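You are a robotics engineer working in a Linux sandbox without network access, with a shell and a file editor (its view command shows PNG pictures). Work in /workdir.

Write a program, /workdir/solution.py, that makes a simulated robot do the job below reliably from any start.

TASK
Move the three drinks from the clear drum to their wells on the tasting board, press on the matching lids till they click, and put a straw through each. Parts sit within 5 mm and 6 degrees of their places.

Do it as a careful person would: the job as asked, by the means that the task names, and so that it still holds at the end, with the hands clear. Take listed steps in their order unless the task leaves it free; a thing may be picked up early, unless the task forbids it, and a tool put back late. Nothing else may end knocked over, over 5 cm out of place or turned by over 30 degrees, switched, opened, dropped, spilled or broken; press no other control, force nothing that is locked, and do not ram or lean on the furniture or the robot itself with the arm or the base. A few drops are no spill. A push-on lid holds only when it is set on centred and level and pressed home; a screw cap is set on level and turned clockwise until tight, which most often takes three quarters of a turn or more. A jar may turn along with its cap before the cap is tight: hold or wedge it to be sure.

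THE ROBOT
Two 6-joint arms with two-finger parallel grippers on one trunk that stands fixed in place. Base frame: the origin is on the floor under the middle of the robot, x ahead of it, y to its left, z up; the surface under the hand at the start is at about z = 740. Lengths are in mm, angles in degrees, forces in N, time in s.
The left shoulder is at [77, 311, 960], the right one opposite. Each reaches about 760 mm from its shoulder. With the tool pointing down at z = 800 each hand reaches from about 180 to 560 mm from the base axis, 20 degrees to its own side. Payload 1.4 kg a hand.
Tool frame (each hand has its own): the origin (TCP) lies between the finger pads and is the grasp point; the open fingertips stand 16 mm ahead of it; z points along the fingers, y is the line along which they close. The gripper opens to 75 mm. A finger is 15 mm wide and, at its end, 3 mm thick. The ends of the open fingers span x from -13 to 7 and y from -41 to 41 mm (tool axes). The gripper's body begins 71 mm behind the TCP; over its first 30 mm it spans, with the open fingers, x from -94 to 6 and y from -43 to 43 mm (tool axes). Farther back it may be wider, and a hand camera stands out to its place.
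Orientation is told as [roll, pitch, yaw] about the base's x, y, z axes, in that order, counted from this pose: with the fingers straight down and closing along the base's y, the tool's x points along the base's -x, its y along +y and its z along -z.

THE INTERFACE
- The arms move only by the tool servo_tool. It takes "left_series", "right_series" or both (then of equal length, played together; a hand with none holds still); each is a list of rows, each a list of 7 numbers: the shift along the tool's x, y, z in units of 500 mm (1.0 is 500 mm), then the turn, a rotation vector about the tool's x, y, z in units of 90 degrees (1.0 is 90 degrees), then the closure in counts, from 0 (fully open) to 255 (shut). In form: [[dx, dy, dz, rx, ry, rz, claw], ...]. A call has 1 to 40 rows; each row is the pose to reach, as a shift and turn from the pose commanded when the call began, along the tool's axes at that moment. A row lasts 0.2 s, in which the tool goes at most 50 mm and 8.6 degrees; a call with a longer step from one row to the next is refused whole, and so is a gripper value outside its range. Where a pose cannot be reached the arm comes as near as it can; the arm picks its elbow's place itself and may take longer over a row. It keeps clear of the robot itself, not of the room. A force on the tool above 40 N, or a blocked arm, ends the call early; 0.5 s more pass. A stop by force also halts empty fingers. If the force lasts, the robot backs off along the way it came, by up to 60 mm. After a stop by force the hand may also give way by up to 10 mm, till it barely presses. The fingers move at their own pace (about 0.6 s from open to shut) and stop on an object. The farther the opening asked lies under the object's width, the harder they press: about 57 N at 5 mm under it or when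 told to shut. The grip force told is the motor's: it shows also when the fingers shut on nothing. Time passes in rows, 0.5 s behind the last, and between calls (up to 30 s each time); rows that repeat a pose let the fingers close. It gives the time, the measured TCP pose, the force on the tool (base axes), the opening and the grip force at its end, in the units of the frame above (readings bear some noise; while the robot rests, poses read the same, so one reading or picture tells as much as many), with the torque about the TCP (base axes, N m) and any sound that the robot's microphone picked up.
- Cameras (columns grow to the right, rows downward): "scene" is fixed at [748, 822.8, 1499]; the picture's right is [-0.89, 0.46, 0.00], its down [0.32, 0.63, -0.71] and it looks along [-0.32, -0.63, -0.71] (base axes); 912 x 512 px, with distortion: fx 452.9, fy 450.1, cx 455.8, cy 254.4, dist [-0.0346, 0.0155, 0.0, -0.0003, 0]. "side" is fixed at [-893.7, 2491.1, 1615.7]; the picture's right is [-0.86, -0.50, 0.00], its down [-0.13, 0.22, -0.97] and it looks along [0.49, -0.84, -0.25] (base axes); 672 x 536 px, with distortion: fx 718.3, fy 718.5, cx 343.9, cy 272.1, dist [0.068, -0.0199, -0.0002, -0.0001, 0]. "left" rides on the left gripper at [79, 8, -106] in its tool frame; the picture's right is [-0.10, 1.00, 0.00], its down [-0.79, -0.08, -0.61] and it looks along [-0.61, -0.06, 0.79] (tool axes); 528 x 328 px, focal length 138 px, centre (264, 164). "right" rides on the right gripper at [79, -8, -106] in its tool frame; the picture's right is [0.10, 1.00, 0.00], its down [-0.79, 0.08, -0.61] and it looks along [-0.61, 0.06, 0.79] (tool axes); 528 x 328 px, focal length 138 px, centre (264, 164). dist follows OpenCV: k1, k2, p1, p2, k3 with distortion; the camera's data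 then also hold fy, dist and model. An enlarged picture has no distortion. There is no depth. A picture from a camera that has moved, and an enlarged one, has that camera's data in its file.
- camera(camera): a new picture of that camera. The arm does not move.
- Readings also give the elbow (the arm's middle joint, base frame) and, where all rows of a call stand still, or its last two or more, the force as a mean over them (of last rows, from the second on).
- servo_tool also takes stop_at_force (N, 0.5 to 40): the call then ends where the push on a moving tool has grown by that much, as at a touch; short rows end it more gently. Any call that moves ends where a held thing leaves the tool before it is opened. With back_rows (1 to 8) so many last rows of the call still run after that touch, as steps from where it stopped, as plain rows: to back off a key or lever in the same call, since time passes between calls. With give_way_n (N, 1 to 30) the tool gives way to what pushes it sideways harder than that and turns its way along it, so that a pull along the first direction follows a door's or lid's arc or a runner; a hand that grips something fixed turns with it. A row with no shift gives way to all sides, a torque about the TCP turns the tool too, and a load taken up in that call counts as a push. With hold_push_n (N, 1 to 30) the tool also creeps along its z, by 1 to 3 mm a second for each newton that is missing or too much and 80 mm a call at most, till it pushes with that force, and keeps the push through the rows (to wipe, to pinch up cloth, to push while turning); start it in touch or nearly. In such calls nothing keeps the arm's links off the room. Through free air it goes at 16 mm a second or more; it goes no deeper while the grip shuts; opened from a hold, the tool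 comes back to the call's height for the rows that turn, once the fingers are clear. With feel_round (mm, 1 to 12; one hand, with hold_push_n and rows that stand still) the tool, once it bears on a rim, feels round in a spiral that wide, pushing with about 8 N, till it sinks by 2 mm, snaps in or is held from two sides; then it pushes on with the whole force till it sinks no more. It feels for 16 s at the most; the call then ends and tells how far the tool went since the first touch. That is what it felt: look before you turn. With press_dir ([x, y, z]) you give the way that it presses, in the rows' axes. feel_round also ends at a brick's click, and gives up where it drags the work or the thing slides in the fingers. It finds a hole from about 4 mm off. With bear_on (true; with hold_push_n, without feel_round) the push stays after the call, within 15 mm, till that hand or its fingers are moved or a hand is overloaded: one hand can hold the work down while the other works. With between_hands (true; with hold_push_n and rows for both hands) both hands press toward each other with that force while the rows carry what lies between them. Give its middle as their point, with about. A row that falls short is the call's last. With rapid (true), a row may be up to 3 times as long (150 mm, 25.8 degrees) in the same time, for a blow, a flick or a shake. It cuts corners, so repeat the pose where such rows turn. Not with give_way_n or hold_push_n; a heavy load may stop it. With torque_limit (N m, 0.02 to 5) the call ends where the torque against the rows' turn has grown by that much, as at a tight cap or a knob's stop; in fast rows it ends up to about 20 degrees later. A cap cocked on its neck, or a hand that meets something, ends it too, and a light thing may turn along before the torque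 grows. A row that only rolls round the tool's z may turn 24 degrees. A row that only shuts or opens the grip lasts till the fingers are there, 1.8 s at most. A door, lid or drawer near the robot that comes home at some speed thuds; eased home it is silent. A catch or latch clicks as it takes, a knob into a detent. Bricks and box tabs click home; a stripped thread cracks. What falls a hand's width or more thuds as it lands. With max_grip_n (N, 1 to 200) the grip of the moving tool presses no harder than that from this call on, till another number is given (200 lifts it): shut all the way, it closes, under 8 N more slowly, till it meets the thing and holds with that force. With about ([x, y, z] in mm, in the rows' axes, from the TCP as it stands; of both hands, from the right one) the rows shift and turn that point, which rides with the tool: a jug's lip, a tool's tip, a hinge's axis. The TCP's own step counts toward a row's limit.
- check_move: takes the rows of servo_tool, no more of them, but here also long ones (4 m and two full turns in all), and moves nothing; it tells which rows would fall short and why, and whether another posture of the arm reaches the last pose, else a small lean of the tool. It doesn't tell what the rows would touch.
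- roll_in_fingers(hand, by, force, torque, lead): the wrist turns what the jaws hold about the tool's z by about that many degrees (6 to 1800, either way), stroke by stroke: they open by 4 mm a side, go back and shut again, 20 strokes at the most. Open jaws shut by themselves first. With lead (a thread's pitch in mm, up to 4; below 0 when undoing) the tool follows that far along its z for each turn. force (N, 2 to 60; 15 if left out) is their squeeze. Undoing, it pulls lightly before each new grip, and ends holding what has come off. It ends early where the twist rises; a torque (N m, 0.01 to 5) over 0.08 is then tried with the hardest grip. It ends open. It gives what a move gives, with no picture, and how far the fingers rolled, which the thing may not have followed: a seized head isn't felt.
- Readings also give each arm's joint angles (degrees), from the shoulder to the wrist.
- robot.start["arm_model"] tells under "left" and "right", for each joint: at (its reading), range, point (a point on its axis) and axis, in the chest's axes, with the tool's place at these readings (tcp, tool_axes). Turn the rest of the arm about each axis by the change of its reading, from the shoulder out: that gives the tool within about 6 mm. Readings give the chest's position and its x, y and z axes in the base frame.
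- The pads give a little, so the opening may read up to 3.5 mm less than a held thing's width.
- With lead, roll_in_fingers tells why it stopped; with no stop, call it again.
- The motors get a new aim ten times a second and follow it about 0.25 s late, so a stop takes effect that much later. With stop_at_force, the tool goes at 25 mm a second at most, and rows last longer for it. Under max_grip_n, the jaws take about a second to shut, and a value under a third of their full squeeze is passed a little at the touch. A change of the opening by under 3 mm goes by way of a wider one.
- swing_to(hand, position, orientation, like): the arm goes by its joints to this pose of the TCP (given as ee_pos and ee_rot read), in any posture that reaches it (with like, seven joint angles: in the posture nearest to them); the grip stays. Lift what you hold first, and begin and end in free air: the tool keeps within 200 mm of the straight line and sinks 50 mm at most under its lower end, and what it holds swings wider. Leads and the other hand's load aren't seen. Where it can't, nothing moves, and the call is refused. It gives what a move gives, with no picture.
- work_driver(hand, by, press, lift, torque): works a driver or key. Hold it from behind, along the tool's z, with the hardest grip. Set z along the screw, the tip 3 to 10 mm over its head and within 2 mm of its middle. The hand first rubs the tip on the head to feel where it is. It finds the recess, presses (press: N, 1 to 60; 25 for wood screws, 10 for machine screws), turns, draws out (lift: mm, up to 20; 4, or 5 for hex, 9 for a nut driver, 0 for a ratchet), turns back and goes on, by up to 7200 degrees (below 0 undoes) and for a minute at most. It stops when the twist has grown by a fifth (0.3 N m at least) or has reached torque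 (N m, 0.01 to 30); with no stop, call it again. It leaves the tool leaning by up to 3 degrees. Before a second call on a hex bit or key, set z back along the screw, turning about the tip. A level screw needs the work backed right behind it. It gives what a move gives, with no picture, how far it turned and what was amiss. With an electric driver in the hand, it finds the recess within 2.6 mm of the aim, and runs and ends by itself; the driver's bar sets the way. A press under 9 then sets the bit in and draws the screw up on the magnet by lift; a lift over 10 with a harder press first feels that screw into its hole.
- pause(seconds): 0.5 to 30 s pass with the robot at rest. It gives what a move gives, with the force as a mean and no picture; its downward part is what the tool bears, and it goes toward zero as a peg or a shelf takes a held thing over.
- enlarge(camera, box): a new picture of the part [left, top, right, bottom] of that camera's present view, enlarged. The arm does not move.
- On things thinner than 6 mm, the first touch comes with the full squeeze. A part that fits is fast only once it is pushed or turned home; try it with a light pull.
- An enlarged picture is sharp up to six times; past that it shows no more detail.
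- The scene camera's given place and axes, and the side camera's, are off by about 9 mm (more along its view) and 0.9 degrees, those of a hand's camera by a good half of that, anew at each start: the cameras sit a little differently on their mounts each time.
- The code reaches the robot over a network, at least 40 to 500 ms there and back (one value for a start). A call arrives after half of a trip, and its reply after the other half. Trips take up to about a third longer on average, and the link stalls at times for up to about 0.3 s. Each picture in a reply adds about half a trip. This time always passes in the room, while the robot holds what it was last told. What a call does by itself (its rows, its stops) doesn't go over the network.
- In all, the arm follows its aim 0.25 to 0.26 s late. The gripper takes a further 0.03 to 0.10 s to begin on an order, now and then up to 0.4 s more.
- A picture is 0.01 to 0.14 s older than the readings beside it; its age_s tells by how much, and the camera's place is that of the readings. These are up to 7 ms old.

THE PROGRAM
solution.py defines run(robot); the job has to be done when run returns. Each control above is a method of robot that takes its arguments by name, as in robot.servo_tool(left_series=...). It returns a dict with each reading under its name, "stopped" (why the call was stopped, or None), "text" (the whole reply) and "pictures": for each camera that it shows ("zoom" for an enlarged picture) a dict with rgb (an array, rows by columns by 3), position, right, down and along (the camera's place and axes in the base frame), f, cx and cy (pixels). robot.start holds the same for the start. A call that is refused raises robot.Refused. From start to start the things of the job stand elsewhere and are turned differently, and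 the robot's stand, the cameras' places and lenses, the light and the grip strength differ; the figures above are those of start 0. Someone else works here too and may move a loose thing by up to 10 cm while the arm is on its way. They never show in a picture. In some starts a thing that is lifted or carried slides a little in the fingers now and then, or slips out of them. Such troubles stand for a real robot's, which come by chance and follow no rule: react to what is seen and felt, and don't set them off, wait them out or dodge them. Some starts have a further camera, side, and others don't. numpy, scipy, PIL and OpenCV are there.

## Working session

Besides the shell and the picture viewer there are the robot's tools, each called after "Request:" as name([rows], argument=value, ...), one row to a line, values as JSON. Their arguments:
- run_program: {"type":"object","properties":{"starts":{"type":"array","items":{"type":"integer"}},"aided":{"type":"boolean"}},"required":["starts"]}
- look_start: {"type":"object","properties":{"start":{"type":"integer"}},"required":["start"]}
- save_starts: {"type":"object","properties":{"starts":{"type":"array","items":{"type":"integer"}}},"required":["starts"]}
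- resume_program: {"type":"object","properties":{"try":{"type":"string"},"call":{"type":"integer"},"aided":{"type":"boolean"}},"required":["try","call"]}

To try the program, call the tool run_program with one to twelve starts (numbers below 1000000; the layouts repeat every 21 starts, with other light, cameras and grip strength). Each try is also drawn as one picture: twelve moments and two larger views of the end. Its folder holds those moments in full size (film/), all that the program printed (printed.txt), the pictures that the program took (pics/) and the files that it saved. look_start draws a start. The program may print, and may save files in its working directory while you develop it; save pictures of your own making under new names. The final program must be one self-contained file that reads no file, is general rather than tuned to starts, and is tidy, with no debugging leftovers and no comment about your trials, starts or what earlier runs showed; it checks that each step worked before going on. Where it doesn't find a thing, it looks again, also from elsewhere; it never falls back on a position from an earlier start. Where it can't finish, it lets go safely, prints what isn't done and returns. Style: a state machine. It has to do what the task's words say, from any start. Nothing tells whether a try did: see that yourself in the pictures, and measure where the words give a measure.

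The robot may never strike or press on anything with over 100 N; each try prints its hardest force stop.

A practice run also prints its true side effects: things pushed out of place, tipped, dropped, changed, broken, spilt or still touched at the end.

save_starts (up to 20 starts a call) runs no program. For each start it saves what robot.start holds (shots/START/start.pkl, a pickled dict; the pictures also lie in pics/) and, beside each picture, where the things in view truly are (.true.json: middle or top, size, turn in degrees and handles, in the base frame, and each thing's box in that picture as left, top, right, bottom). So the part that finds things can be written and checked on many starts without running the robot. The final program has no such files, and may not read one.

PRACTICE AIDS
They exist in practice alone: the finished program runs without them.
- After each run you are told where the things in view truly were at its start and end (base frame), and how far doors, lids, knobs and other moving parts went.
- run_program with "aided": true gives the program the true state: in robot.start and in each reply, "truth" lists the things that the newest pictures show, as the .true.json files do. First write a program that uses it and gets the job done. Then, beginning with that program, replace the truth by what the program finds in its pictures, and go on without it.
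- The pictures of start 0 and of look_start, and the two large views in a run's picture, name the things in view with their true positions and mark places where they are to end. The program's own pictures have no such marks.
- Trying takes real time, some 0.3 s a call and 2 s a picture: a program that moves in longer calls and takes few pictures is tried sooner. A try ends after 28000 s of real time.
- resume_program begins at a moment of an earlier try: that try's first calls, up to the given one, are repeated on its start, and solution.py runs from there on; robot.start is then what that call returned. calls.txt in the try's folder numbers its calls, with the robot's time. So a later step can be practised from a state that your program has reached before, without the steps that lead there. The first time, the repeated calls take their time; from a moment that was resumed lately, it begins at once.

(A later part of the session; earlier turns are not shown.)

```bash
cd /workdir && cat src/p2_view.py src/p3_arm.py
```

```text
# ---------------------------------------------------------------- pictures

CELL = 4.0


def white_of(rgb):
    """The colour of the light surfaces that fill most of a wide picture."""
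    pixels = rgb[::3, ::3].reshape(-1, 3).astype(np.float32)
    high = pixels.max(1)
    pale = pixels[(pixels.min(1) > 0.55 * high) & (high < 250) & (high > 70)]
    if len(pale) < 100:
        return np.full(3, 200, np.float32)
    return np.median(pale[pale.sum(1) >= np.percentile(pale.sum(1), 60)], axis=0)


def sample(image, spots):
    """The image's values at picture coordinates of any shape."""
    x = np.clip(spots[..., 0] - 0.5, 0, image.shape[1] - 1.001)
    y = np.clip(spots[..., 1] - 0.5, 0, image.shape[0] - 1.001)
    i, j = y.astype(int), x.astype(int)
    a, b = (y - i, x - j) if image.ndim == 2 else ((y - i)[..., None], (x - j)[..., None])
    return ((1 - a) * ((1 - b) * image[i, j] + b * image[i, j + 1])
            + a * ((1 - b) * image[i + 1, j] + b * image[i + 1, j + 1]))


class View:
    """One picture, with a map for each hue that tells how well each pixel fits it."""

    def __init__(self, camera, picture, balls):
        self.camera, self.stance, self.balls = camera, camera.stance(), balls
        self.focal, self.centre = picture["f"], np.array([picture["cx"], picture["cy"]])
        self.rgb = np.asarray(picture["rgb"], np.float32) / camera.white
        self.light = self.rgb ** 1.8
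        self.size = np.array(self.rgb.shape[1::-1])
        hue, saturation, value = cv2.split(cv2.cvtColor(cv2.GaussianBlur(self.rgb, (0, 0), 0.7), cv2.COLOR_RGB2HSV))
        hue = (hue + 90) % 360 - 90
        coloured = ramp(saturation * value, 0.04, 0.09)
        wood = ramp(saturation, 0.25, 0.42) * ramp(abs(hue - 35), 21, 14) * ramp(saturation * value, 0.08, 0.16)
        self.maps = {
            "red": ramp(saturation, 0.18, 0.42) * ramp(abs(hue), 22, 14) * coloured,
            "green": ramp(saturation, 0.12, 0.35) * ramp(abs(hue - 125), 62, 42) * coloured,
            "orange": wood * (0.35 + 0.65 * ramp(saturation, 0.58, 0.92) * ramp(value, 0.35, 0.55)),
            "amber": wood * saturation ** 4,
            "wood": wood,
            "black": ramp(np.sqrt(value), 0.67, 0.28),
            "grey": ramp(value, 0.75, 0.4),
        }

    def project(self, points):
        """Picture coordinates of points given in the camera's frame."""
        return points[..., :2] / np.maximum(points[..., 2:], 1) * self.focal + self.centre

    def shows(self, spots, margin=2):
        return np.all((spots > margin) & (spots < self.size - margin), axis=-1)

    def votes(self, thing, origin, size, turns, taken):
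        """How well the thing's marks fit on a grid of places that begins at origin, for each turn."""
        back = inverse(self.stance())
        lens = np.array([(self.focal, 0, self.centre[0] - 0.5), (0, self.focal, self.centre[1] - 0.5), (0, 0, 1)])
        out = np.zeros((len(turns), *size), np.float32)
        for points, hue, weight in thing.marks:
            image = self.maps[hue].copy()
            for corners, other in taken:
                corners = carry(back, corners)
                if (other == hue or {other, hue} == {"wood", "orange"}) and corners[:, 2].min() > 20:
                    cv2.fillConvexPoly(image, cv2.convexHull(self.project(corners).astype(np.int32)), 0)
            image *= weight / len(points)
            for layer, turn in zip(out, turns):
                for point in carry(back, carry(pose(origin, UP * turn), points)):
                    warp = lens @ np.c_[back[:3, 1] * CELL, back[:3, 0] * CELL, point]
                    layer += cv2.warpPerspective(image, warp, size[::-1], flags=cv2.INTER_LINEAR | cv2.WARP_INVERSE_MAP)
        return np.maximum(out, 0)


class Outline:
    """Points on the edges that a thing shows in a view, with their outward normals."""

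    def __init__(self, view, thing, seen_as):
        self.view, self.seen_as = view, seen_as
        self.evenness = 0.5 if thing.kind == "straw" else 0.75  # under 1, more of the points go to the round ends
        shape = (1, CUP_SQUASH if thing.kind == "cup" and thing.holder else 1, 1)
        pieces = [piece for piece in (self._piece(points * shape, hue) for points, hue in thing.parts) if piece]
        self.points, self.normals, self.hues = np.zeros((0, 3)), np.zeros((0, 2)), np.zeros(0, "U8")
        for points, normals, hue, hull in pieces:
            spots = view.project(carry(seen_as, points))
            keep = np.ones(len(points), bool)
            for _, _, other_hue, other in pieces:
                if other is not hull and other_hue == hue:
                    keep &= [cv2.pointPolygonTest(other, tuple(spot), True) < -1.5 for spot in spots.tolist()]
            self._add(points[keep], normals[keep], hue)
        if thing.kind == "cup" and pieces:
            self._add(*self._brim(circles(SLEEVE[1], count=72) * shape), "amber" if thing.colour == "orange" else thing.colour)
        self.scale = view.focal / max(np.median(carry(seen_as, self.points)[:, 2]), 40) if pieces else 1.0

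    def _add(self, points, normals, hue):
        self.points, self.normals = np.vstack([self.points, points]), np.vstack([self.normals, normals])
        self.hues = np.r_[self.hues, np.full(len(points), hue)]

    def _brim(self, points):
        """The near upper edge of a cup's sleeve, which tells how the cup leans."""
        rays = inverse(self.seen_as)[:3, 3] - points
        points = points[(rays * points)[:, :2].sum(1) > 0.35 * SLEEVE[1][0] * np.linalg.norm(rays, axis=1)]
        runs = np.subtract(*(self.view.project(carry(self.seen_as @ pose(turn=UP * turn), points)) for turn in (1, -1)))
        return points, np.c_[runs[:, 1], -runs[:, 0]] / (np.linalg.norm(runs, axis=1)[:, None] + 1e-9)

    def _piece(self, points, hue, count=90):
        points = points[carry(self.seen_as, points)[:, 2] > 20]
        if len(points) < 4:
            return None
        spots = self.view.project(carry(self.seen_as, points)).astype(np.float32)
        order = cv2.convexHull(spots, returnPoints=False)[:, 0]
        corners, hull = points[order], spots[order]
        sides, runs = np.roll(corners, -1, 0) - corners, np.roll(hull, -1, 0) - hull
        ends = np.r_[0, np.cumsum(np.linalg.norm(sides, axis=1) ** self.evenness)]
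        along = np.interp((np.arange(count) + 0.5) / count * ends[-1], ends, np.arange(len(ends)))
        side = along.astype(int)
        normals = np.c_[runs[side, 1], -runs[side, 0]] / (np.linalg.norm(runs[side], axis=1)[:, None] + 1e-9)
        return corners[side] + sides[side] * (along - side)[:, None], normals, hue, hull

    def keep(self, which):
        self.points, self.normals, self.hues = self.points[which], self.normals[which], self.hues[which]

    def spots(self, shifts=np.zeros(3)):
        """Where the points lie in the picture, after each of the shifts along the camera's axes."""
        return self.view.project(carry(self.seen_as, self.points) + shifts[..., None, :])

    def _fits(self, spots):
        """How well the pixels at spots (..., point, 2) fit their points' hues."""
        out = np.zeros(spots.shape[:-1])
        for hue in set(self.hues):
            out[..., self.hues == hue] = sample(self.view.maps[hue], spots[..., self.hues == hue, :])
        return out

    def scores(self, shifts, width):
        """For each shift, how clearly the thing's hue lies inside the outline and not outside."""
        if not len(self.points):
            return np.zeros(len(shifts))
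        spots, step = self.spots(shifts), self.normals * max(width * self.scale, 1.3)
        return ((self._fits(spots - step) - self._fits(spots + step)) * self.view.shows(spots)).mean(-1)

    def edges(self, shift, span):
        """The edge found near each point, within span pixels, and whether there is one."""
        steps = np.arange(-span - 3, span + 3.1, 0.25)
        rows = np.arange(len(self.points))
        lines = self.spots(shift) + steps[:, None, None] * self.normals
        fall = -4 * gaussian_filter1d(self._fits(lines), 3, axis=0, order=1, mode="nearest")
        rough = np.argmax(fall * np.maximum(1 - 0.6 * (steps / span) ** 2, 0)[:, None], axis=0)
        colours = sample(self.view.light, lines) @ np.array([[0.3, 0.3, 0.1], [0.59, -0.3, 0.1], [0.11, 0, -0.2]])
        change = colours[np.minimum(rough + 6, len(steps) - 1), rows] - colours[np.maximum(rough - 6, 0), rows]
        slope = (gaussian_filter1d(colours, 2.5, axis=0, order=1, mode="nearest") * change).sum(-1)
        slope *= abs(steps[:, None] - steps[rough]) <= 2.25
        weight = np.maximum(slope - 0.7 * slope.max(0), 0) + 1e-12
        found = self.spots(shift) + self.normals * (steps @ weight / weight.sum(0))[:, None]
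        return found, (fall[rough, rows] > 0.05) & self.view.shows(found, 3)


# ---------------------------------------------------------------- estimation

class Belief:
    """A joint Gaussian over named blocks of numbers: poses of things, errors of arms and cameras."""

    def __init__(self):
        self.mean, self.cov, self.slots = np.zeros(0), np.zeros((0, 0)), {}

    def reset(self, key, spread):
        if key not in self.slots:
            self.slots[key] = len(self.mean) + np.arange(len(spread))
            self.mean, self.cov = np.pad(self.mean, (0, len(spread))), np.pad(self.cov, (0, len(spread)))
        self.fade(key, 0, spread)

    def fade(self, key, keep, spread):
        """Keeps a share of what is known about a block and adds fresh doubt."""
        slot = self.slots[key]
        self.mean[slot] *= keep
        self.cov[slot] *= keep
        self.cov[:, slot] *= keep
        self.cov[slot, slot] += np.square(spread)

    def copy(self):
        return self.mean.copy(), self.cov.copy(), dict(self.slots)

    def restore(self, saved):
        self.mean, self.cov, self.slots = (part.copy() for part in saved)

    def get(self, key, mean=None):
        return (self.mean if mean is None else mean)[self.slots[key]]

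    def pose(self, key, mean=None):
        values = self.get(key, mean)
        return pose(values[:3], values[3:])

    def slopes(self, function, mean, keys):
        """How the pose that function gives moves, as a twist in its outer frame, with these blocks."""
        back, out = inverse(function(mean)), np.zeros((6, len(mean)))
        for k in np.unique(np.concatenate([self.slots[key] for key in keys])):
            nudged = mean.copy()
            nudged[k] += 0.01
            step = function(nudged) @ back
            out[:, k] = np.r_[step[:3, 3], step[2, 1], step[0, 2], step[1, 0]] / 0.01
        return out

    def updated(self, slopes, information, evidence):
        """Mean, covariance and surprise after a measurement of a twist, given in information form."""
        cross = self.cov @ slopes.T
        gain = np.linalg.inv(np.eye(6) + information @ slopes @ cross)
        pull = gain @ evidence
        cov = self.cov - cross @ gain @ information @ cross.T
        return self.mean + cross @ pull, (cov + cov.T) / 2, float(pull @ slopes @ cross @ pull)


# ---------------------------------------------------------------- arms

LINKS = np.array([(60, 300, 960), (20, 0, 0), (0, 0, 264), (-60, 0, 245), (0, 0, 74), (0, 0, 0), (44, 0, 166.3)])
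AXES = np.eye(3)[[2, 1, 1, 1, 0, 2]]
# The joints' ranges for planning, and for the aims: an aim beyond its range would shift the commanded pose.
LIMITS = np.array([(-135, -80, 28, -84, -80, -112), (135, 110, 166, 84, 80, 112)], float)
AIM_LIMITS = np.array([(-146, -86, 22, -86.7, -86, -116), (146, 116, 173, 86.7, 86, 116)])
LIMIT_SLACK = 3.0
LIGHT_PUSH = 3.5
STIFFNESS = np.radians([80e3, 80e3, 80e3, 10e3, 10e3, 10e3])
# How far a joint's aim leads it against its friction: when it bears nothing, and more for each N m on it.
FRICTION, FRICTION_PER_LOAD, LEAD_PER_LOAD = np.array([0.45, 0.55, 0.5, 1.25, 1.05, 0.85]), 0.135, -0.045
# A tap of one row begins to move a joint at a multiple of its friction, and moves it by a share of the rest.
TAP_ONSET, TAP_GAIN = 1.5, 0.6
# How far a joint truly lies from its reading for each N m of weight on it.
SAG = np.array([0, 0.07, 0.2, 0.2, 0, 0])
MASSES = (0, 1.5, 1.0, 0.45, 0.4, 0.7)


class Trouble(Exception):
    """A step did not go as planned."""


def link_poses(side, joints):
    """The frames of the six joints and, last, of the tool."""
    out = [np.eye(4)]
    for link, turn in zip(LINKS * (1, side, 1), [*(AXES * np.asarray(joints)[:, None]), (0, 0, 0)]):
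        out.append(out[-1] @ pose(link, turn))
    return np.array(out[1:])


def joints_for(side, tools):
    """The joint angles for tool poses; a pose out of reach gives an elbow angle beyond its limit."""
    wrist = tools[..., :3, 3] - tools[..., :3, :3] @ LINKS[6] - LINKS[0] * (1, side, 1)
    yaw = np.arctan2(wrist[..., 1], wrist[..., 0])
    cos, sin = np.cos(yaw)[..., None], np.sin(yaw)[..., None]
    out, across = cos * tools[..., 0, :] + sin * tools[..., 1, :], cos * tools[..., 1, :] - sin * tools[..., 0, :]
    pitch = np.arctan2(out[..., 2], tools[..., 2, 2]) % (2 * np.pi)
    offset, upper, fore, hand = np.linalg.norm(LINKS[1:5], axis=1)
    x = np.hypot(wrist[..., 0], wrist[..., 1]) - offset - hand * np.sin(pitch)
    z = wrist[..., 2] - hand * np.cos(pitch)
    bend = np.arccos(np.clip((x * x + z * z - upper ** 2 - fore ** 2) / (2 * upper * fore), -1, 1))
    shoulder = np.arctan2(x, z) - np.arctan2(fore * np.sin(bend), upper + fore * np.cos(bend))
    elbow = bend - np.arctan2(LINKS[3, 0], LINKS[3, 2])
    return np.degrees(np.stack([yaw, shoulder, elbow, pitch - shoulder - elbow,
                                -np.arcsin(np.clip(across[..., 2], -1, 1)),
                                np.arctan2(across[..., 0], across[..., 1])], axis=-1))


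def joint_room(joints):
    return np.minimum(joints - LIMITS[0], LIMITS[1] - joints).min(-1)


def levers(links, point):
    """How a point that rides on the arm moves for each radian of each joint."""
    return np.cross(np.einsum("kij,kj->ki", links[:6, :3, :3], AXES), point - links[:6, :3, 3])


def loads(links):
    """The torque, in N m, that the arm's weight puts on each joint."""
    middles = (links[:-1, :3, 3] + links[1:, :3, 3]) / 2
    return -0.00981 * sum(mass * levers(links, middles[k])[:, 2] * (np.arange(6) <= k) for k, mass in enumerate(MASSES))


class Arm:
    """Drives one soft arm and keeps the estimate of where its tool truly is."""

    def __init__(self, robot, name, belief):
        self.robot, self.name, self.side, self.belief = robot, name, SIDES[name], belief
        spreads = {"base": [6, 6, 5, 0.3, 0.3, 0.3], "zero": [1.4] * 6, "sag": [0, 0.05, 0.1, 0.2, 0.2, 0],
                   "wander": WANDER}
        self.keys = [(name, part) for part in spreads]
        for part, spread in spreads.items():
            belief.reset((name, part), spread)
        self.joints = np.zeros(6)
        self.read(robot.start)
        self.aim = self.joints.copy()
        self.extra_lead, self.extra_tap = np.zeros((2, 6)), np.zeros((2, 6))  # learnt, for each way of each joint
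        self.claw = 0.0
        self.weight = 0.0  # what the tool bears; below 0, what it pushes down with
        self.clicked = False

    def read(self, reply):
        roll, pitch, yaw = reply[self.name + "_ee_rot"]
        told = pose(reply[self.name + "_ee_pos"], (0, 0, yaw))
        for turn in ((0, pitch, 0), (roll, 0, 0), (0, 180, 0)):
            told = told @ pose(turn=turn)
        dials = np.array(reply[self.name + "_joint angles"])[[0, 1, 3, 4, 5, 6]] - (0, 0, 0, 0, 90, 0)
        dials[[0, 4, 5]] *= -self.side
        joints = np.clip((joints_for(self.side, told) + dials) / 2, dials - 0.04, dials + 0.04)
        keep = np.exp(-0.02 - np.linalg.norm(joints - self.joints) / 25)
        self.belief.fade((self.name, "wander"), keep, WANDER * np.sqrt(1 - keep ** 2))
        self.joints, self.links = joints, link_poses(self.side, joints)
        self.load = loads(self.links)
        self.opening = reply[self.name + "_grip_width"]
        self.reply = reply

    def stance(self):
        """A function that gives, from the belief's mean, the true pose of the tool as it stands now."""
        joints, load = self.joints, self.load
        base, zero, sag, wander = self.keys

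        def tool(mean=None):
            true = joints + self.belief.get(zero, mean) + (SAG + self.belief.get(sag, mean)) * load
            return self.belief.pose(base, mean) @ link_poses(self.side, true)[-1] @ self.belief.pose(wander, mean)
        return tool

    def tool(self):
        return self.stance()()

    def solve(self, tools):
        """The readings at which the tool truly stands at these poses."""
        base, zero, sag, wander = self.keys
        true = joints_for(self.side, inverse(self.belief.pose(base)) @ tools @ inverse(self.belief.pose(wander)))
        return true - self.belief.get(zero) - (SAG + self.belief.get(sag)) * self.load

    def series(self, aims):
        """The argument of a call that has these joint aims for its rows."""
        back = inverse(link_poses(self.side, self.aim)[-1])
        steps = [back @ link_poses(self.side, aim)[-1] for aim in aims]
        return {self.name + "_series": [np.r_[step[:3, 3] / 500, turn_of(step) / 90, self.claw].tolist() for step in steps]}

    def reached(self, tools):
        """How many of these poses, one after the other, the robot says it would reach."""
        short = re.search(r"fall short: rows? (\d+)", self.robot.check_move(**self.series(self.solve(tools)))["text"])
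        return int(short[1]) - 1 if short else len(tools)

    def send(self, aims, **options):
        """Plays joint aims as rows, halving the steps that are too long for a row."""
        rows, waiting = [self.aim], list(np.clip(aims, *AIM_LIMITS))
        while waiting:
            step = inverse(link_poses(self.side, rows[-1])[-1]) @ link_poses(self.side, waiting[0])[-1]
            if np.linalg.norm(step[:3, 3]) > 49 or np.linalg.norm(turn_of(step)) > 8.4:
                waiting.insert(0, (waiting[0] + rows[-1]) / 2)
            else:
                rows.append(waiting.pop(0))
        for first in range(1, len(rows), 40):
            batch = rows[first:first + 40]
            self.read(self.robot.servo_tool(**self.series(batch), **options))
            self.aim = batch[-1]
            self.clicked |= any(sound in self.reply["text"] for sound in ("click", "snap"))
            if self.reply["stopped"]:
                self.aim = self.joints
                raise Trouble(self.reply["stopped"])

    def reset_aim(self):
        """Makes the measured pose the commanded one, which a row that falls short shifts unseen."""
        joints, (place, turn, like) = self.joints, (self.reply[self.name + key] for key in ("_ee_pos", "_ee_rot", "_joint angles"))
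        with contextlib.suppress(self.robot.Refused):
            self.read(self.robot.swing_to(hand=self.name, position=place, orientation=turn, like=like))
            self.aim = joints

    def levers(self, point):
        return levers(self.links, carry(self.links[-1], point))

    def resting(self, joints):
        """The aims that hold the joints unstrained at these readings, and the friction there."""
        links = link_poses(self.side, joints)
        load = loads(links)
        aims = joints + LEAD_PER_LOAD * load + self.weight * levers(links, links[-1, :3, 3])[:, 2] / STIFFNESS
        return aims, FRICTION + FRICTION_PER_LOAD * abs(load)

    def follow(self, path, free=True):
        """Takes the joints along a path of readings, leading each against its friction, and lets them rest."""
        aims, last, way, travel = [], self.joints, np.zeros(6), np.zeros(6)
        for joints in path:
            step = np.where(abs(joints - last) > 0.05, joints - last, 0)
            travel = np.where(step * way < 0, 0, travel) + abs(step)
            way = np.where(step != 0, np.sign(step), way)
            for place in [last + step] if aims else [last, last + step]:
                rest, friction = self.resting(place)
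                aims.append(rest + way * (friction + np.where(way < 0, *self.extra_lead)))
            last = last + step
        self.send([*aims, aims[-1], aims[-1], self.resting(last)[0]])
        if free and abs(last - self.joints).max() > 2:
            self.reset_aim()
            return
        short = np.clip((last - self.joints) * way, -0.6, 0.6) * (travel > 0.8) * free
        self.extra_lead = np.clip(self.extra_lead + 0.25 * short * [way < 0, way > 0], -0.6, 1)
        self.extra_tap *= np.where(travel > 3, 0.8, 1)

    def tap(self, step):
        """Moves joints by less than they would jump under a steady pull."""
        before, way = self.joints, np.sign(step)
        rest, friction = self.resting(before)
        self.send([rest, rest + way * (TAP_ONSET * friction + np.where(way < 0, *self.extra_tap)) + step / TAP_GAIN, rest])
        short = abs(step) - (self.joints - before) * way
        self.extra_tap = np.clip(self.extra_tap + short * [way < 0, way > 0], -1.5, 1.5)

    def glide(self, tool, free=True):
        """A straight, slow move, as far as the arm can reach."""
        start = self.tool()
        shift, turn = tool[:3, 3] - start[:3, 3], turn_of(inverse(start) @ tool)
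        shares = np.linspace(0, 1, 2 + int(max(np.linalg.norm(shift) / 9, np.linalg.norm(turn) / 3)))[1:]
        path = self.solve(np.array([shifted(start @ pose(turn=k * turn), k * shift) for k in shares]))
        least = min(joint_room(self.joints), -LIMIT_SLACK)
        self.follow([self.joints, *itertools.takewhile(lambda joints: joint_room(joints) > least, path)], free)

    def poise(self, tool, point, height, slack):
        """Brings a point of the tool to a height from which the shoulder alone can lower it to its goal.

        Tells whether it was there already, within the slack.
        """
        goal = self.solve(tool)
        if joint_room(goal) < -LIMIT_SLACK:
            raise Trouble(f"the {self.name} hand cannot reach that pose")
        links = link_poses(self.side, goal)
        goal[1] += np.degrees(height / levers(links, carry(links[-1], point))[1, 2])
        for count in range(9):
            step, effect = goal - self.joints, np.radians(self.levers(point))
            effect[:, :2] -= np.outer(effect[:, 2], effect[1, :2] / effect[1, 2])
            miss, fine = step @ effect, np.zeros(6)
            lean = np.hypot(step[1:4].sum() - miss[2] / effect[1, 2], step[4])
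            if count == 0 and max(np.linalg.norm(miss[:2]), abs(miss[2]) - 2, lean - 0.8) < slack:
                return True
            if np.linalg.norm(miss) > 6 or lean > 1.3 + 0.3 * count:
                self.follow(np.linspace(self.joints, goal, 2 + int(abs(step).max() / 1.5))[1:])
                continue
            if abs(miss[2]) > 2.5:
                fine[1] = miss[2] / effect[1, 2]
            elif np.linalg.norm(miss[:2]) > 0.55:
                across = 0 if abs(miss @ effect[0]) > 2.2 * np.linalg.norm(effect[0]) else 4
                fine[[3, across]] = np.linalg.solve(effect[[3, across], :2].T, miss[:2])
                fine *= abs(fine) * np.linalg.norm(effect[:, :2], axis=1) > 0.3
            if not fine.any():
                break
            self.tap(fine)
        return False

    def lower(self, point, depth):
        """Lowers a point of the tool by the shoulder alone, while friction holds the other joints."""
        step = np.eye(6)[1] * np.degrees(-depth / self.levers(point)[1, 2])
        self.follow(np.linspace(self.joints, self.joints + step, 2 + int(abs(depth) / 5))[1:], free=False)

    def touch_down(self, point, height):
        """Lowers a point of the tool onto what lies about this far under it."""
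        floor = carry(self.tool(), point)[2] - height
        for count in range(3):
            before = carry(self.tool(), point)[2]
            self.lower(point, max(before - floor, 0) + 3 - count * np.radians(0.5) * self.levers(point)[1, 2])
            after = carry(self.tool(), point)[2]
            if after < floor + 0.5 or after > before - 0.5:
                break

    def press(self, force, point):
        """Pushes down on what a point of the tool already touches, and eases off to a light push that stays."""
        self.weight = -LIGHT_PUSH
        rest, friction = self.resting(self.joints)
        lead = (LIGHT_PUSH - force) * self.levers(point)[:, 2] / STIFFNESS
        shares = [0, 0.15, 0.3, 0.5, 0.75, 1, 1, 1, 0.8, 0.6, 0.4, 0.2, 0.1]
        self.send([*(rest + friction * (0, 1, 0.4, 0, 0, 0) + share * lead for share in shares), rest])

    def grip(self, opening, force=200):
        self.claw = float(np.clip(255 * (1 - opening / FULL_OPENING), 0, 255))
        self.send([self.resting(self.joints)[0]] * (4 if opening else 8), max_grip_n=force)
```

```bash
cd /workdir && cat src/p4_scene.py
```

```text
# ---------------------------------------------------------------- the scene

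def frame_of(place, right, down, along):
    left, _, back = np.linalg.svd(np.array([right, down, along]).T)
    out = pose(place)
    out[:3, :3] = left @ back
    return out


class Camera:
    """A camera in the room or on a hand, with the estimate of how it truly sits."""

    def __init__(self, robot, name, belief, arm=None):
        picture = robot.start["pictures"][name]
        self.name, self.belief, self.arm = name, belief, arm
        self.white = white_of(picture["rgb"])
        self.size = np.array(picture["rgb"].shape[1::-1], float)
        self.focal, self.centre = picture["f"], np.array([picture["cx"], picture["cy"]])
        self.mount = frame_of(*(picture[key] for key in ("position", "right", "down", "along")))
        if arm:
            self.mount = inverse(arm.links[-1]) @ self.mount
        self.keys = [self, *(arm.keys if arm else [])]
        belief.reset(self, [5, 5, 10, 0.5, 0.5, 0.5] if arm else [9, 9, 16, 0.8, 0.8, 0.8])

    def stance(self):
        """A function that gives, from the belief's mean, the true pose of the camera as it stands now."""
        tool = self.arm.stance() if self.arm else lambda mean: np.eye(4)
        return lambda mean=None: tool(mean) @ self.mount @ self.belief.pose(self, mean)

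    def box_round(self, points):
        """The part of the picture that holds these points of the world."""
        seen = carry(inverse(self.stance()()), points).reshape(-1, 3)
        spots = np.clip(seen[:, :2] / np.maximum(seen[:, 2:], 20) * self.focal + self.centre, 0, self.size)
        half = self.size / 2 * np.clip(((np.ptp(spots, axis=0) + 18) / self.size).max(), 1 / 6, 1)
        middle = np.clip((spots.min(0) + spots.max(0)) / 2, half, self.size - half)
        return np.r_[middle - half, middle + half].round().tolist()


class Scene:
    """Finds the things on the table and keeps track of them, of the arms and of the cameras."""

    def __init__(self, robot):
        self.robot, self.belief = robot, Belief()
        self.arms = [Arm(robot, name, self.belief) for name in SIDES]
        self.cameras = {arm: Camera(robot, arm.name, self.belief, arm) for arm in self.arms}
        self.overhead = Camera(robot, "scene", self.belief)
        self.board, self.block, self.leaflet, self.drum = (Thing(kind, kind) for kind in ("board", "block", "leaflet", "drum"))
        self.cups = {colour: Thing("cup", DRINKS[colour] + " cup", colour) for colour in COLOURS}
        self.lids = {colour: Thing("lid", colour + " lid", colour) for colour in COLOURS}
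        self.straws = [Thing("straw", "straw") for _ in BLOCK_HOLES]
        plainest = ("green", "red", "orange")
        self.things = [self.board, self.block, *map(self.lids.get, plainest), self.leaflet, self.drum,
                       *map(self.cups.get, plainest), *self.straws]
        self.fingers = {arm: Thing("fingers", "fingers") for arm in self.arms}
        for arm, fingers in self.fingers.items():
            self.put(fingers, arm.tool(), np.zeros(6), holder=arm)

    def put(self, thing, place, spread, holder=None, base=None):
        thing.holder, thing.base = holder, base
        thing.anchor = inverse(self.ground(thing)) @ place
        self.belief.reset(thing, spread)

    def ground(self, thing, mean=None):
        """The frame in which the thing's pose is kept."""
        if thing.holder:
            return thing.holder.stance()(mean)
        return self.where(thing.base, mean) if thing.base else np.eye(4)

    def where(self, thing, mean=None):
        change = pose(thing.pivot) @ self.belief.pose(thing, mean) @ pose(-thing.pivot)
        return self.ground(thing, mean) @ thing.anchor @ change

    def known(self, *but):
        return [thing for thing in self.things if thing.anchor is not None and thing not in but]

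    def gap(self, thing, points):
        return GAPS[thing.kind](carry(inverse(self.where(thing)), points))

    def view(self, camera, points=None, picture=None):
        """A view of the camera, enlarged on some points if they are given."""
        if picture is None:
            box = [0, 0, *camera.size.tolist()] if points is None else camera.box_round(points)
            picture = self.robot.enlarge(camera=camera.name, box=box)["pictures"]["zoom"]
        balls = []
        for arm in self.arms:
            local = hand_balls(arm.opening, arm.side)
            if arm is camera.arm:
                local = local[:-4]
            else:
                ends = carry(inverse(arm.links[-1]), arm.links[:5, :3, 3])
                local = np.vstack([local, np.c_[np.linspace(ends[:-1], ends[1:], 6).reshape(-1, 3), np.full(24, 45)]])
            balls.append((arm.stance(), local))
        return View(camera, picture, balls)

    def in_sight(self, view, thing, points):
        """Which points of a thing are neither hidden by the robot or another thing, nor lost against the juice."""
        rays = view.stance()[:3, 3] - points
        lengths = np.linalg.norm(rays, axis=1, keepdims=True)
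        rays /= lengths
        free = np.ones(len(points), bool)
        margin = 1.0 if thing.holder and view.camera.arm else 2.5
        for tool, balls in view.balls if thing.kind != "fingers" else []:
            offsets = carry(tool(), balls[:, :3]) - points[:, None]
            along = np.clip(np.einsum("pbk,pk->pb", offsets, rays), 0, lengths)
            free &= (np.linalg.norm(offsets - along[..., None] * rays[:, None], axis=-1) > balls[:, 3] + margin).all(1)
        along = np.minimum(np.linspace(1.4, 15.5, 60) ** 2, lengths)
        steps = rays[:, None] * along[..., None]
        for other in self.known(thing, self.drum):
            free &= (self.gap(other, points[:, None] + steps) > np.minimum(along / 4 - 0.5, 1.5)).all(1)
            if thing.holder and thing.colour == other.colour == "orange" and other.kind == "cup":
                free &= (self.gap(other, points[:, None] - steps) > 0).all(1)
        return free

    def relation(self, view, thing):
        """The thing's pose in the view's camera as a function of the belief, and the blocks it rests on."""
        keys = [*thing.stack(), *view.camera.keys, *(thing.holder.keys if thing.holder else [])]
        return (lambda mean: inverse(view.stance(mean)) @ self.where(thing, mean)), keys

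    def doubt(self, relation, keys):
        """The standard deviation, across the line of sight, of a place that a camera sees."""
        place = relation(self.belief.mean)[:3, 3]
        slopes = self.belief.slopes(relation, self.belief.mean, keys)
        moves = np.cross(slopes[:3].T + np.cross(slopes[3:].T, place), place / np.linalg.norm(place))
        return np.sqrt(np.linalg.eigvalsh(moves.T @ self.belief.cov @ moves)[-1])

    def outline(self, view, thing, mean):
        """The part of a thing's outline that a view shows, or None where that is too little to go by."""
        place = self.where(thing, mean)
        out = Outline(view, thing, inverse(view.stance(mean)) @ place)
        out.keep(view.shows(out.spots(), 4) & (out.points[:, 2] > -6.5))
        out.keep(self.in_sight(view, thing, carry(view.stance() @ out.seen_as, out.points)))
        count, scale = {"board": (45, 0.25), "straw": (18, 0.55)}.get(thing.kind, (28, 0.25))
        return out if len(out.points) >= count and out.scale >= scale else None

    def match(self, view, thing):
        """A rough match: its score, the mean of the belief for it, the outline there and the shift that it needs."""
        key, entry, ticks = thing, 0, [0]
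        reach, step = np.clip(3 * self.doubt(*self.relation(view, thing)) + 2, 4, 50), 2.3
        if thing.kind == "fingers":
            key, entry, step = view.camera, 2, 1.2
            ticks = np.arange(-36, 37, 3)
        elif thing.holder:
            entry, reach, ticks = 4, min(reach, 9 if view.camera.arm else 14), np.arange(-16, 17, 2)
        slot = self.belief.slots[key][entry]
        spread = 3.6 * np.sqrt(self.belief.cov[slot, slot]) + 1
        matches = []
        for tick in ticks:
            mean = self.belief.mean + tick * (np.arange(len(self.belief.mean)) == slot)
            outline = abs(tick) <= spread and self.outline(view, thing, mean)
            if outline:
                sight = carry(outline.seen_as, outline.points).mean(0)
                shifts = level_offsets(reach, step) @ np.linalg.svd(sight[None])[2][::-1]
                scores = outline.scores(shifts, step) * (1 - 0.3 * ((shifts ** 2).sum(1) / reach ** 2 + (tick / spread) ** 2))
                matches.append((scores.max(), mean, outline, shifts[scores.argmax()]))
        return max(matches, key=lambda match: match[0], default=None)

    def refine(self, view, thing):
        """A fine match: the share of the outline that lies on edges, 0 if too little, and the belief that follows."""
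        match = self.match(view, thing)
        if match is None:
            return None
        score, mean, outline, shift = match
        if score < 0.12:
            return 0, None
        relation, keys = self.relation(view, thing)
        noise, blur, blur_doubt = np.hypot(0.3, 0.12 * outline.scale), 0.0, 1.0 if thing.kind == "straw" else 0.25
        for span in (4, 2, 1.5):
            edges, found = outline.edges(shift, max(2, span * outline.scale))
            slopes = self.belief.slopes(relation, mean, keys)
            for softness in (20 if span == 4 else 4, 3, 1.5):
                seen = carry(relation(mean), outline.points)
                misses = ((edges - view.project(seen)) * outline.normals).sum(1)
                pulls = np.c_[outline.normals, -(outline.normals * seen[:, :2]).sum(1) / seen[:, 2]] * view.focal / seen[:, 2:]
                rows = np.c_[pulls, np.cross(seen, pulls)]
                weights = found / (1 + ((misses - blur) / noise / softness) ** 2) / noise ** 2 / 6
                # Blur moves all edges outward or inward alike, so that much of the misses tells little.
                common = weights / (weights.sum() + blur_doubt ** -2)
                blur, weighted = common @ misses, (rows - common @ rows).T * weights
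                information = weighted @ rows
                evidence = weighted @ misses + information @ slopes @ (mean - self.belief.mean)
                mean, cov, surprise = self.belief.updated(slopes, information, evidence)
            outline, shift = self.outline(view, thing, mean) or outline, np.zeros(3)
        share = np.mean(found & (abs(misses - blur) < 3 * noise))
        self.note(view, thing, outline, edges, found & (abs(misses - blur) < 3 * noise), score, share, surprise)  #DEV
        least = 0.72 if thing.kind == "fingers" else np.interp(outline.scale, (1, 2), (0.55, 0.38))
        return share * (share >= least and surprise < 45), (mean, cov)

    def fit(self, view, thing, least=0.0):
        """Fits the thing's outline in a view. Tells whether it is there, or None where the view cannot tell."""
        best = self.refine(view, thing)
        if best is None:
            return None
        if thing.holder and thing in self.things and best[0] < 0.85:
            before = self.belief.copy()
            self.belief.fade(thing, 1, SLID)
            slid = self.refine(view, thing) or best
            self.belief.restore(before)
            self.note_slid(thing, best[0], slid[0])  #DEV
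            if slid[0] > max(best[0], 0.5) + 0.12:
                best = slid
        if best[0] <= least:
            return False
        self.belief.mean, self.belief.cov = best[1]
        return True

    def discover(self, thing, views, near=None):
        """Seeks a thing all over the table, or near a place, and takes it as found if the views agree."""
        origin, size = (np.array([130, -720, TABLE]), (200, 380)) if near is None else (np.r_[near[:2] - 140, TABLE], (70, 70))
        places = origin + CELL * grid(range(size[0]), range(size[1]), [0]).reshape(*size, 3)
        others = [other for other in self.known() if thing not in other.stack()]
        taken = [(carry(self.where(other), points), hue) for other in others for points, hue in other.parts]
        turns = TURNS.get(thing.kind, [0])
        total = np.zeros((len(turns), *size), np.float32)
        for view in views:
            middle = pose(places.mean((0, 1)))
            blur = 2 * self.doubt(lambda mean: inverse(view.stance(mean)) @ middle, view.camera.keys)
            disc = cv2.getStructuringElement(cv2.MORPH_ELLIPSE, (2 * int(min(blur, 36) / CELL) + 3,) * 2)
            votes = view.votes(thing, origin + UP * (7 if thing.kind == "cup" else 0), size, turns, taken)
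            total += np.array([cv2.dilate(layer, disc) ** 2 + 0.2 * layer ** 2 for layer in votes])
        for other in others:
            if other is not self.drum and thing is not self.drum and not other.holder:
                total *= self.gap(other, places + 5 * UP) > 12
        before = thing.anchor, thing.holder, thing.base, self.belief.copy()
        for _ in range(4):
            turn, *cell = np.unravel_index(total.argmax(), total.shape)
            place = places[tuple(cell)]
            self.note_peak(thing, place, turns[turn], total.max())  #DEV
            if total.max() < 0.1:
                break
            if self.confirm(thing, pose(place, UP * turns[turn]), views, total.max()):
                return True
            thing.anchor, thing.holder, thing.base = before[:3]
            self.belief.restore(before[3])
            total *= np.linalg.norm(places - place, axis=-1) > 35
        return False

    def confirm(self, thing, place, views, votes):
        """Sets a thing down at a place in the belief and tells whether the views bear that out."""
        if thing is self.drum:
            place[:3, :3] = (self.where(self.block) @ pose(turn=90 * UP))[:3, :3]
        if not thing.parts:
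            self.put(thing, place, np.zeros(6))
            return votes > 0.3
        if thing.kind in GRIP_HEIGHT and self.drum.anchor is not None and self.gap(self.drum, place[:3, 3] + 5 * UP) < 0:
            place = shifted(place, UP * DRUM_FLOOR)
        self.put(thing, place, [10, 10, 0.3, 0.1, 0.1, 4 if thing.kind in TURNS else 0])
        seen = []
        for view in views:
            self.loosen(view.camera)
            seen.append(self.fit(view, thing))
        self.note_seen(thing, seen)  #DEV
        return seen.count(True) >= max(1 + (len(views) > 3 and votes < 1.2), seen.count(False))

    def free_holes(self, straw):
        """The places in the block where no other straw is known to stand."""
        holes = carry(self.where(self.block), BLOCK_HOLES) if self.block.anchor is not None else []
        others = [other for other in self.known(straw) if other.kind == "straw"]
        return [hole for hole in holes if all(self.gap(other, hole + 20 * UP) > 20 for other in others)]

    def discover_straw(self, straw, views):
        """Seeks a straw in the free holes of the block."""
        for hole in self.free_holes(straw):
            before = self.belief.copy()
            self.put(straw, pose(hole), [1.5, 1.5, 0.3, 0.6, 0.6, 0], base=self.block)
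            seen = [self.track(view, [self.block, straw])[straw] for view in views]
            self.note_seen(straw, seen)  #DEV
            if seen.count(True) >= max(seen.count(False), 1):
                return
            straw.anchor = None
            self.belief.restore(before)

    def complete(self, views):
        """Seeks in the views all that is not known, and tells whether nothing is missing."""
        for view in views if self.known() else []:
            self.loosen(view.camera)
            self.track(view, [thing for thing in self.known() if thing.parts and not thing.base])
        for thing in self.things:
            if thing.anchor is None:
                (self.discover_straw if thing.kind == "straw" else self.discover)(thing, views)
        return len(self.known()) == len(self.things)

    def loosen(self, camera):
        """Makes room for what differs from one picture of a camera to another."""
        if camera.arm:
            self.belief.fade(camera.arm.keys[-1], 0, WANDER)
        else:
            self.belief.fade(camera, 1, [0.3, 0.3, 0.3, 0.01, 0.01, 0.01])

    def calibrate(self, arm):
        """Finds from the fingertips how the camera sits on the hand, and tells whether that worked."""
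        fingers = self.fingers[arm]
        fingers.parts = [(fingertip(arm.opening, side), "grey") for side in (-1, 1)]
        tips = np.vstack([points for points, _ in fingers.parts])
        self.belief.reset(fingers, [0.15] * 3 + [0.3] * 3)
        return self.fit(self.view(self.cameras[arm], carry(arm.tool(), tips * 1.4)), fingers)

    def extent(self, things):
        return np.vstack([carry(self.where(thing), points[::3]) for thing in things for points, _ in thing.parts])

    def look(self, camera, things):
        """Fits things, and what they rest on, in a new picture of them, and tells for each whether it is there."""
        stacked = {part for thing in things for part in thing.stack()}
        order = sorted(filter(stacked.__contains__, self.things), key=lambda thing: (bool(thing.holder), len(thing.stack())))
        return self.track(self.view(camera, self.extent(things)), order)

    def track(self, view, things):
        if not view.camera.arm:
            self.loosen(view.camera)
        for thing in things:
            self.belief.fade(thing, 1, [0.15, 0.15, 0.3, 0.3, 0.3, 0] if thing.holder else [0.15, 0.15, 0, 0, 0, 0])
        seen = {thing: self.fit(view, thing) for thing in things}
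        standing = [seen[thing] for thing in things if not thing.holder]
        if view.camera.arm and standing.count(False) > standing.count(True):
            before = self.belief.copy()
            self.belief.fade(view.camera.arm.keys[-1], 1, 5 * WANDER)
            found = {thing: True for thing in things if not seen[thing] and self.fit(view, thing, 0.6)}
            seen.update(found)
            if not found:
                self.belief.restore(before)
        return seen

    def review(self, arm):
        """Looks over the table and finds again what is not in its place. Returns the things that have moved."""
        things = [thing for thing in self.known() if thing.parts and not (thing.holder or thing.base)]
        views = [self.view(self.cameras[arm]), self.view(self.overhead, self.extent(things) + circles((100, 0), count=4)[:, None])]
        seen = [self.track(view, things) for view in views]
        if not all(any(result[thing] for result in seen) for thing in things):
            views += [self.view(camera) for camera in self.cameras.values() if camera.arm is not arm]
            seen.append(self.track(views[-1], things))
        moved = []
        for thing in things:
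            results = [result[thing] for result in seen]
            before = self.where(thing)
            if False in results and True not in results and self.discover(thing, views, before[:3, 3]):
                change = inverse(before) @ self.where(thing)
                if np.linalg.norm(change[:3, 3]) > 8 or thing.kind in TURNS and abs(turn_of(change)[2]) > 5:
                    moved.append(thing)
        return moved
```

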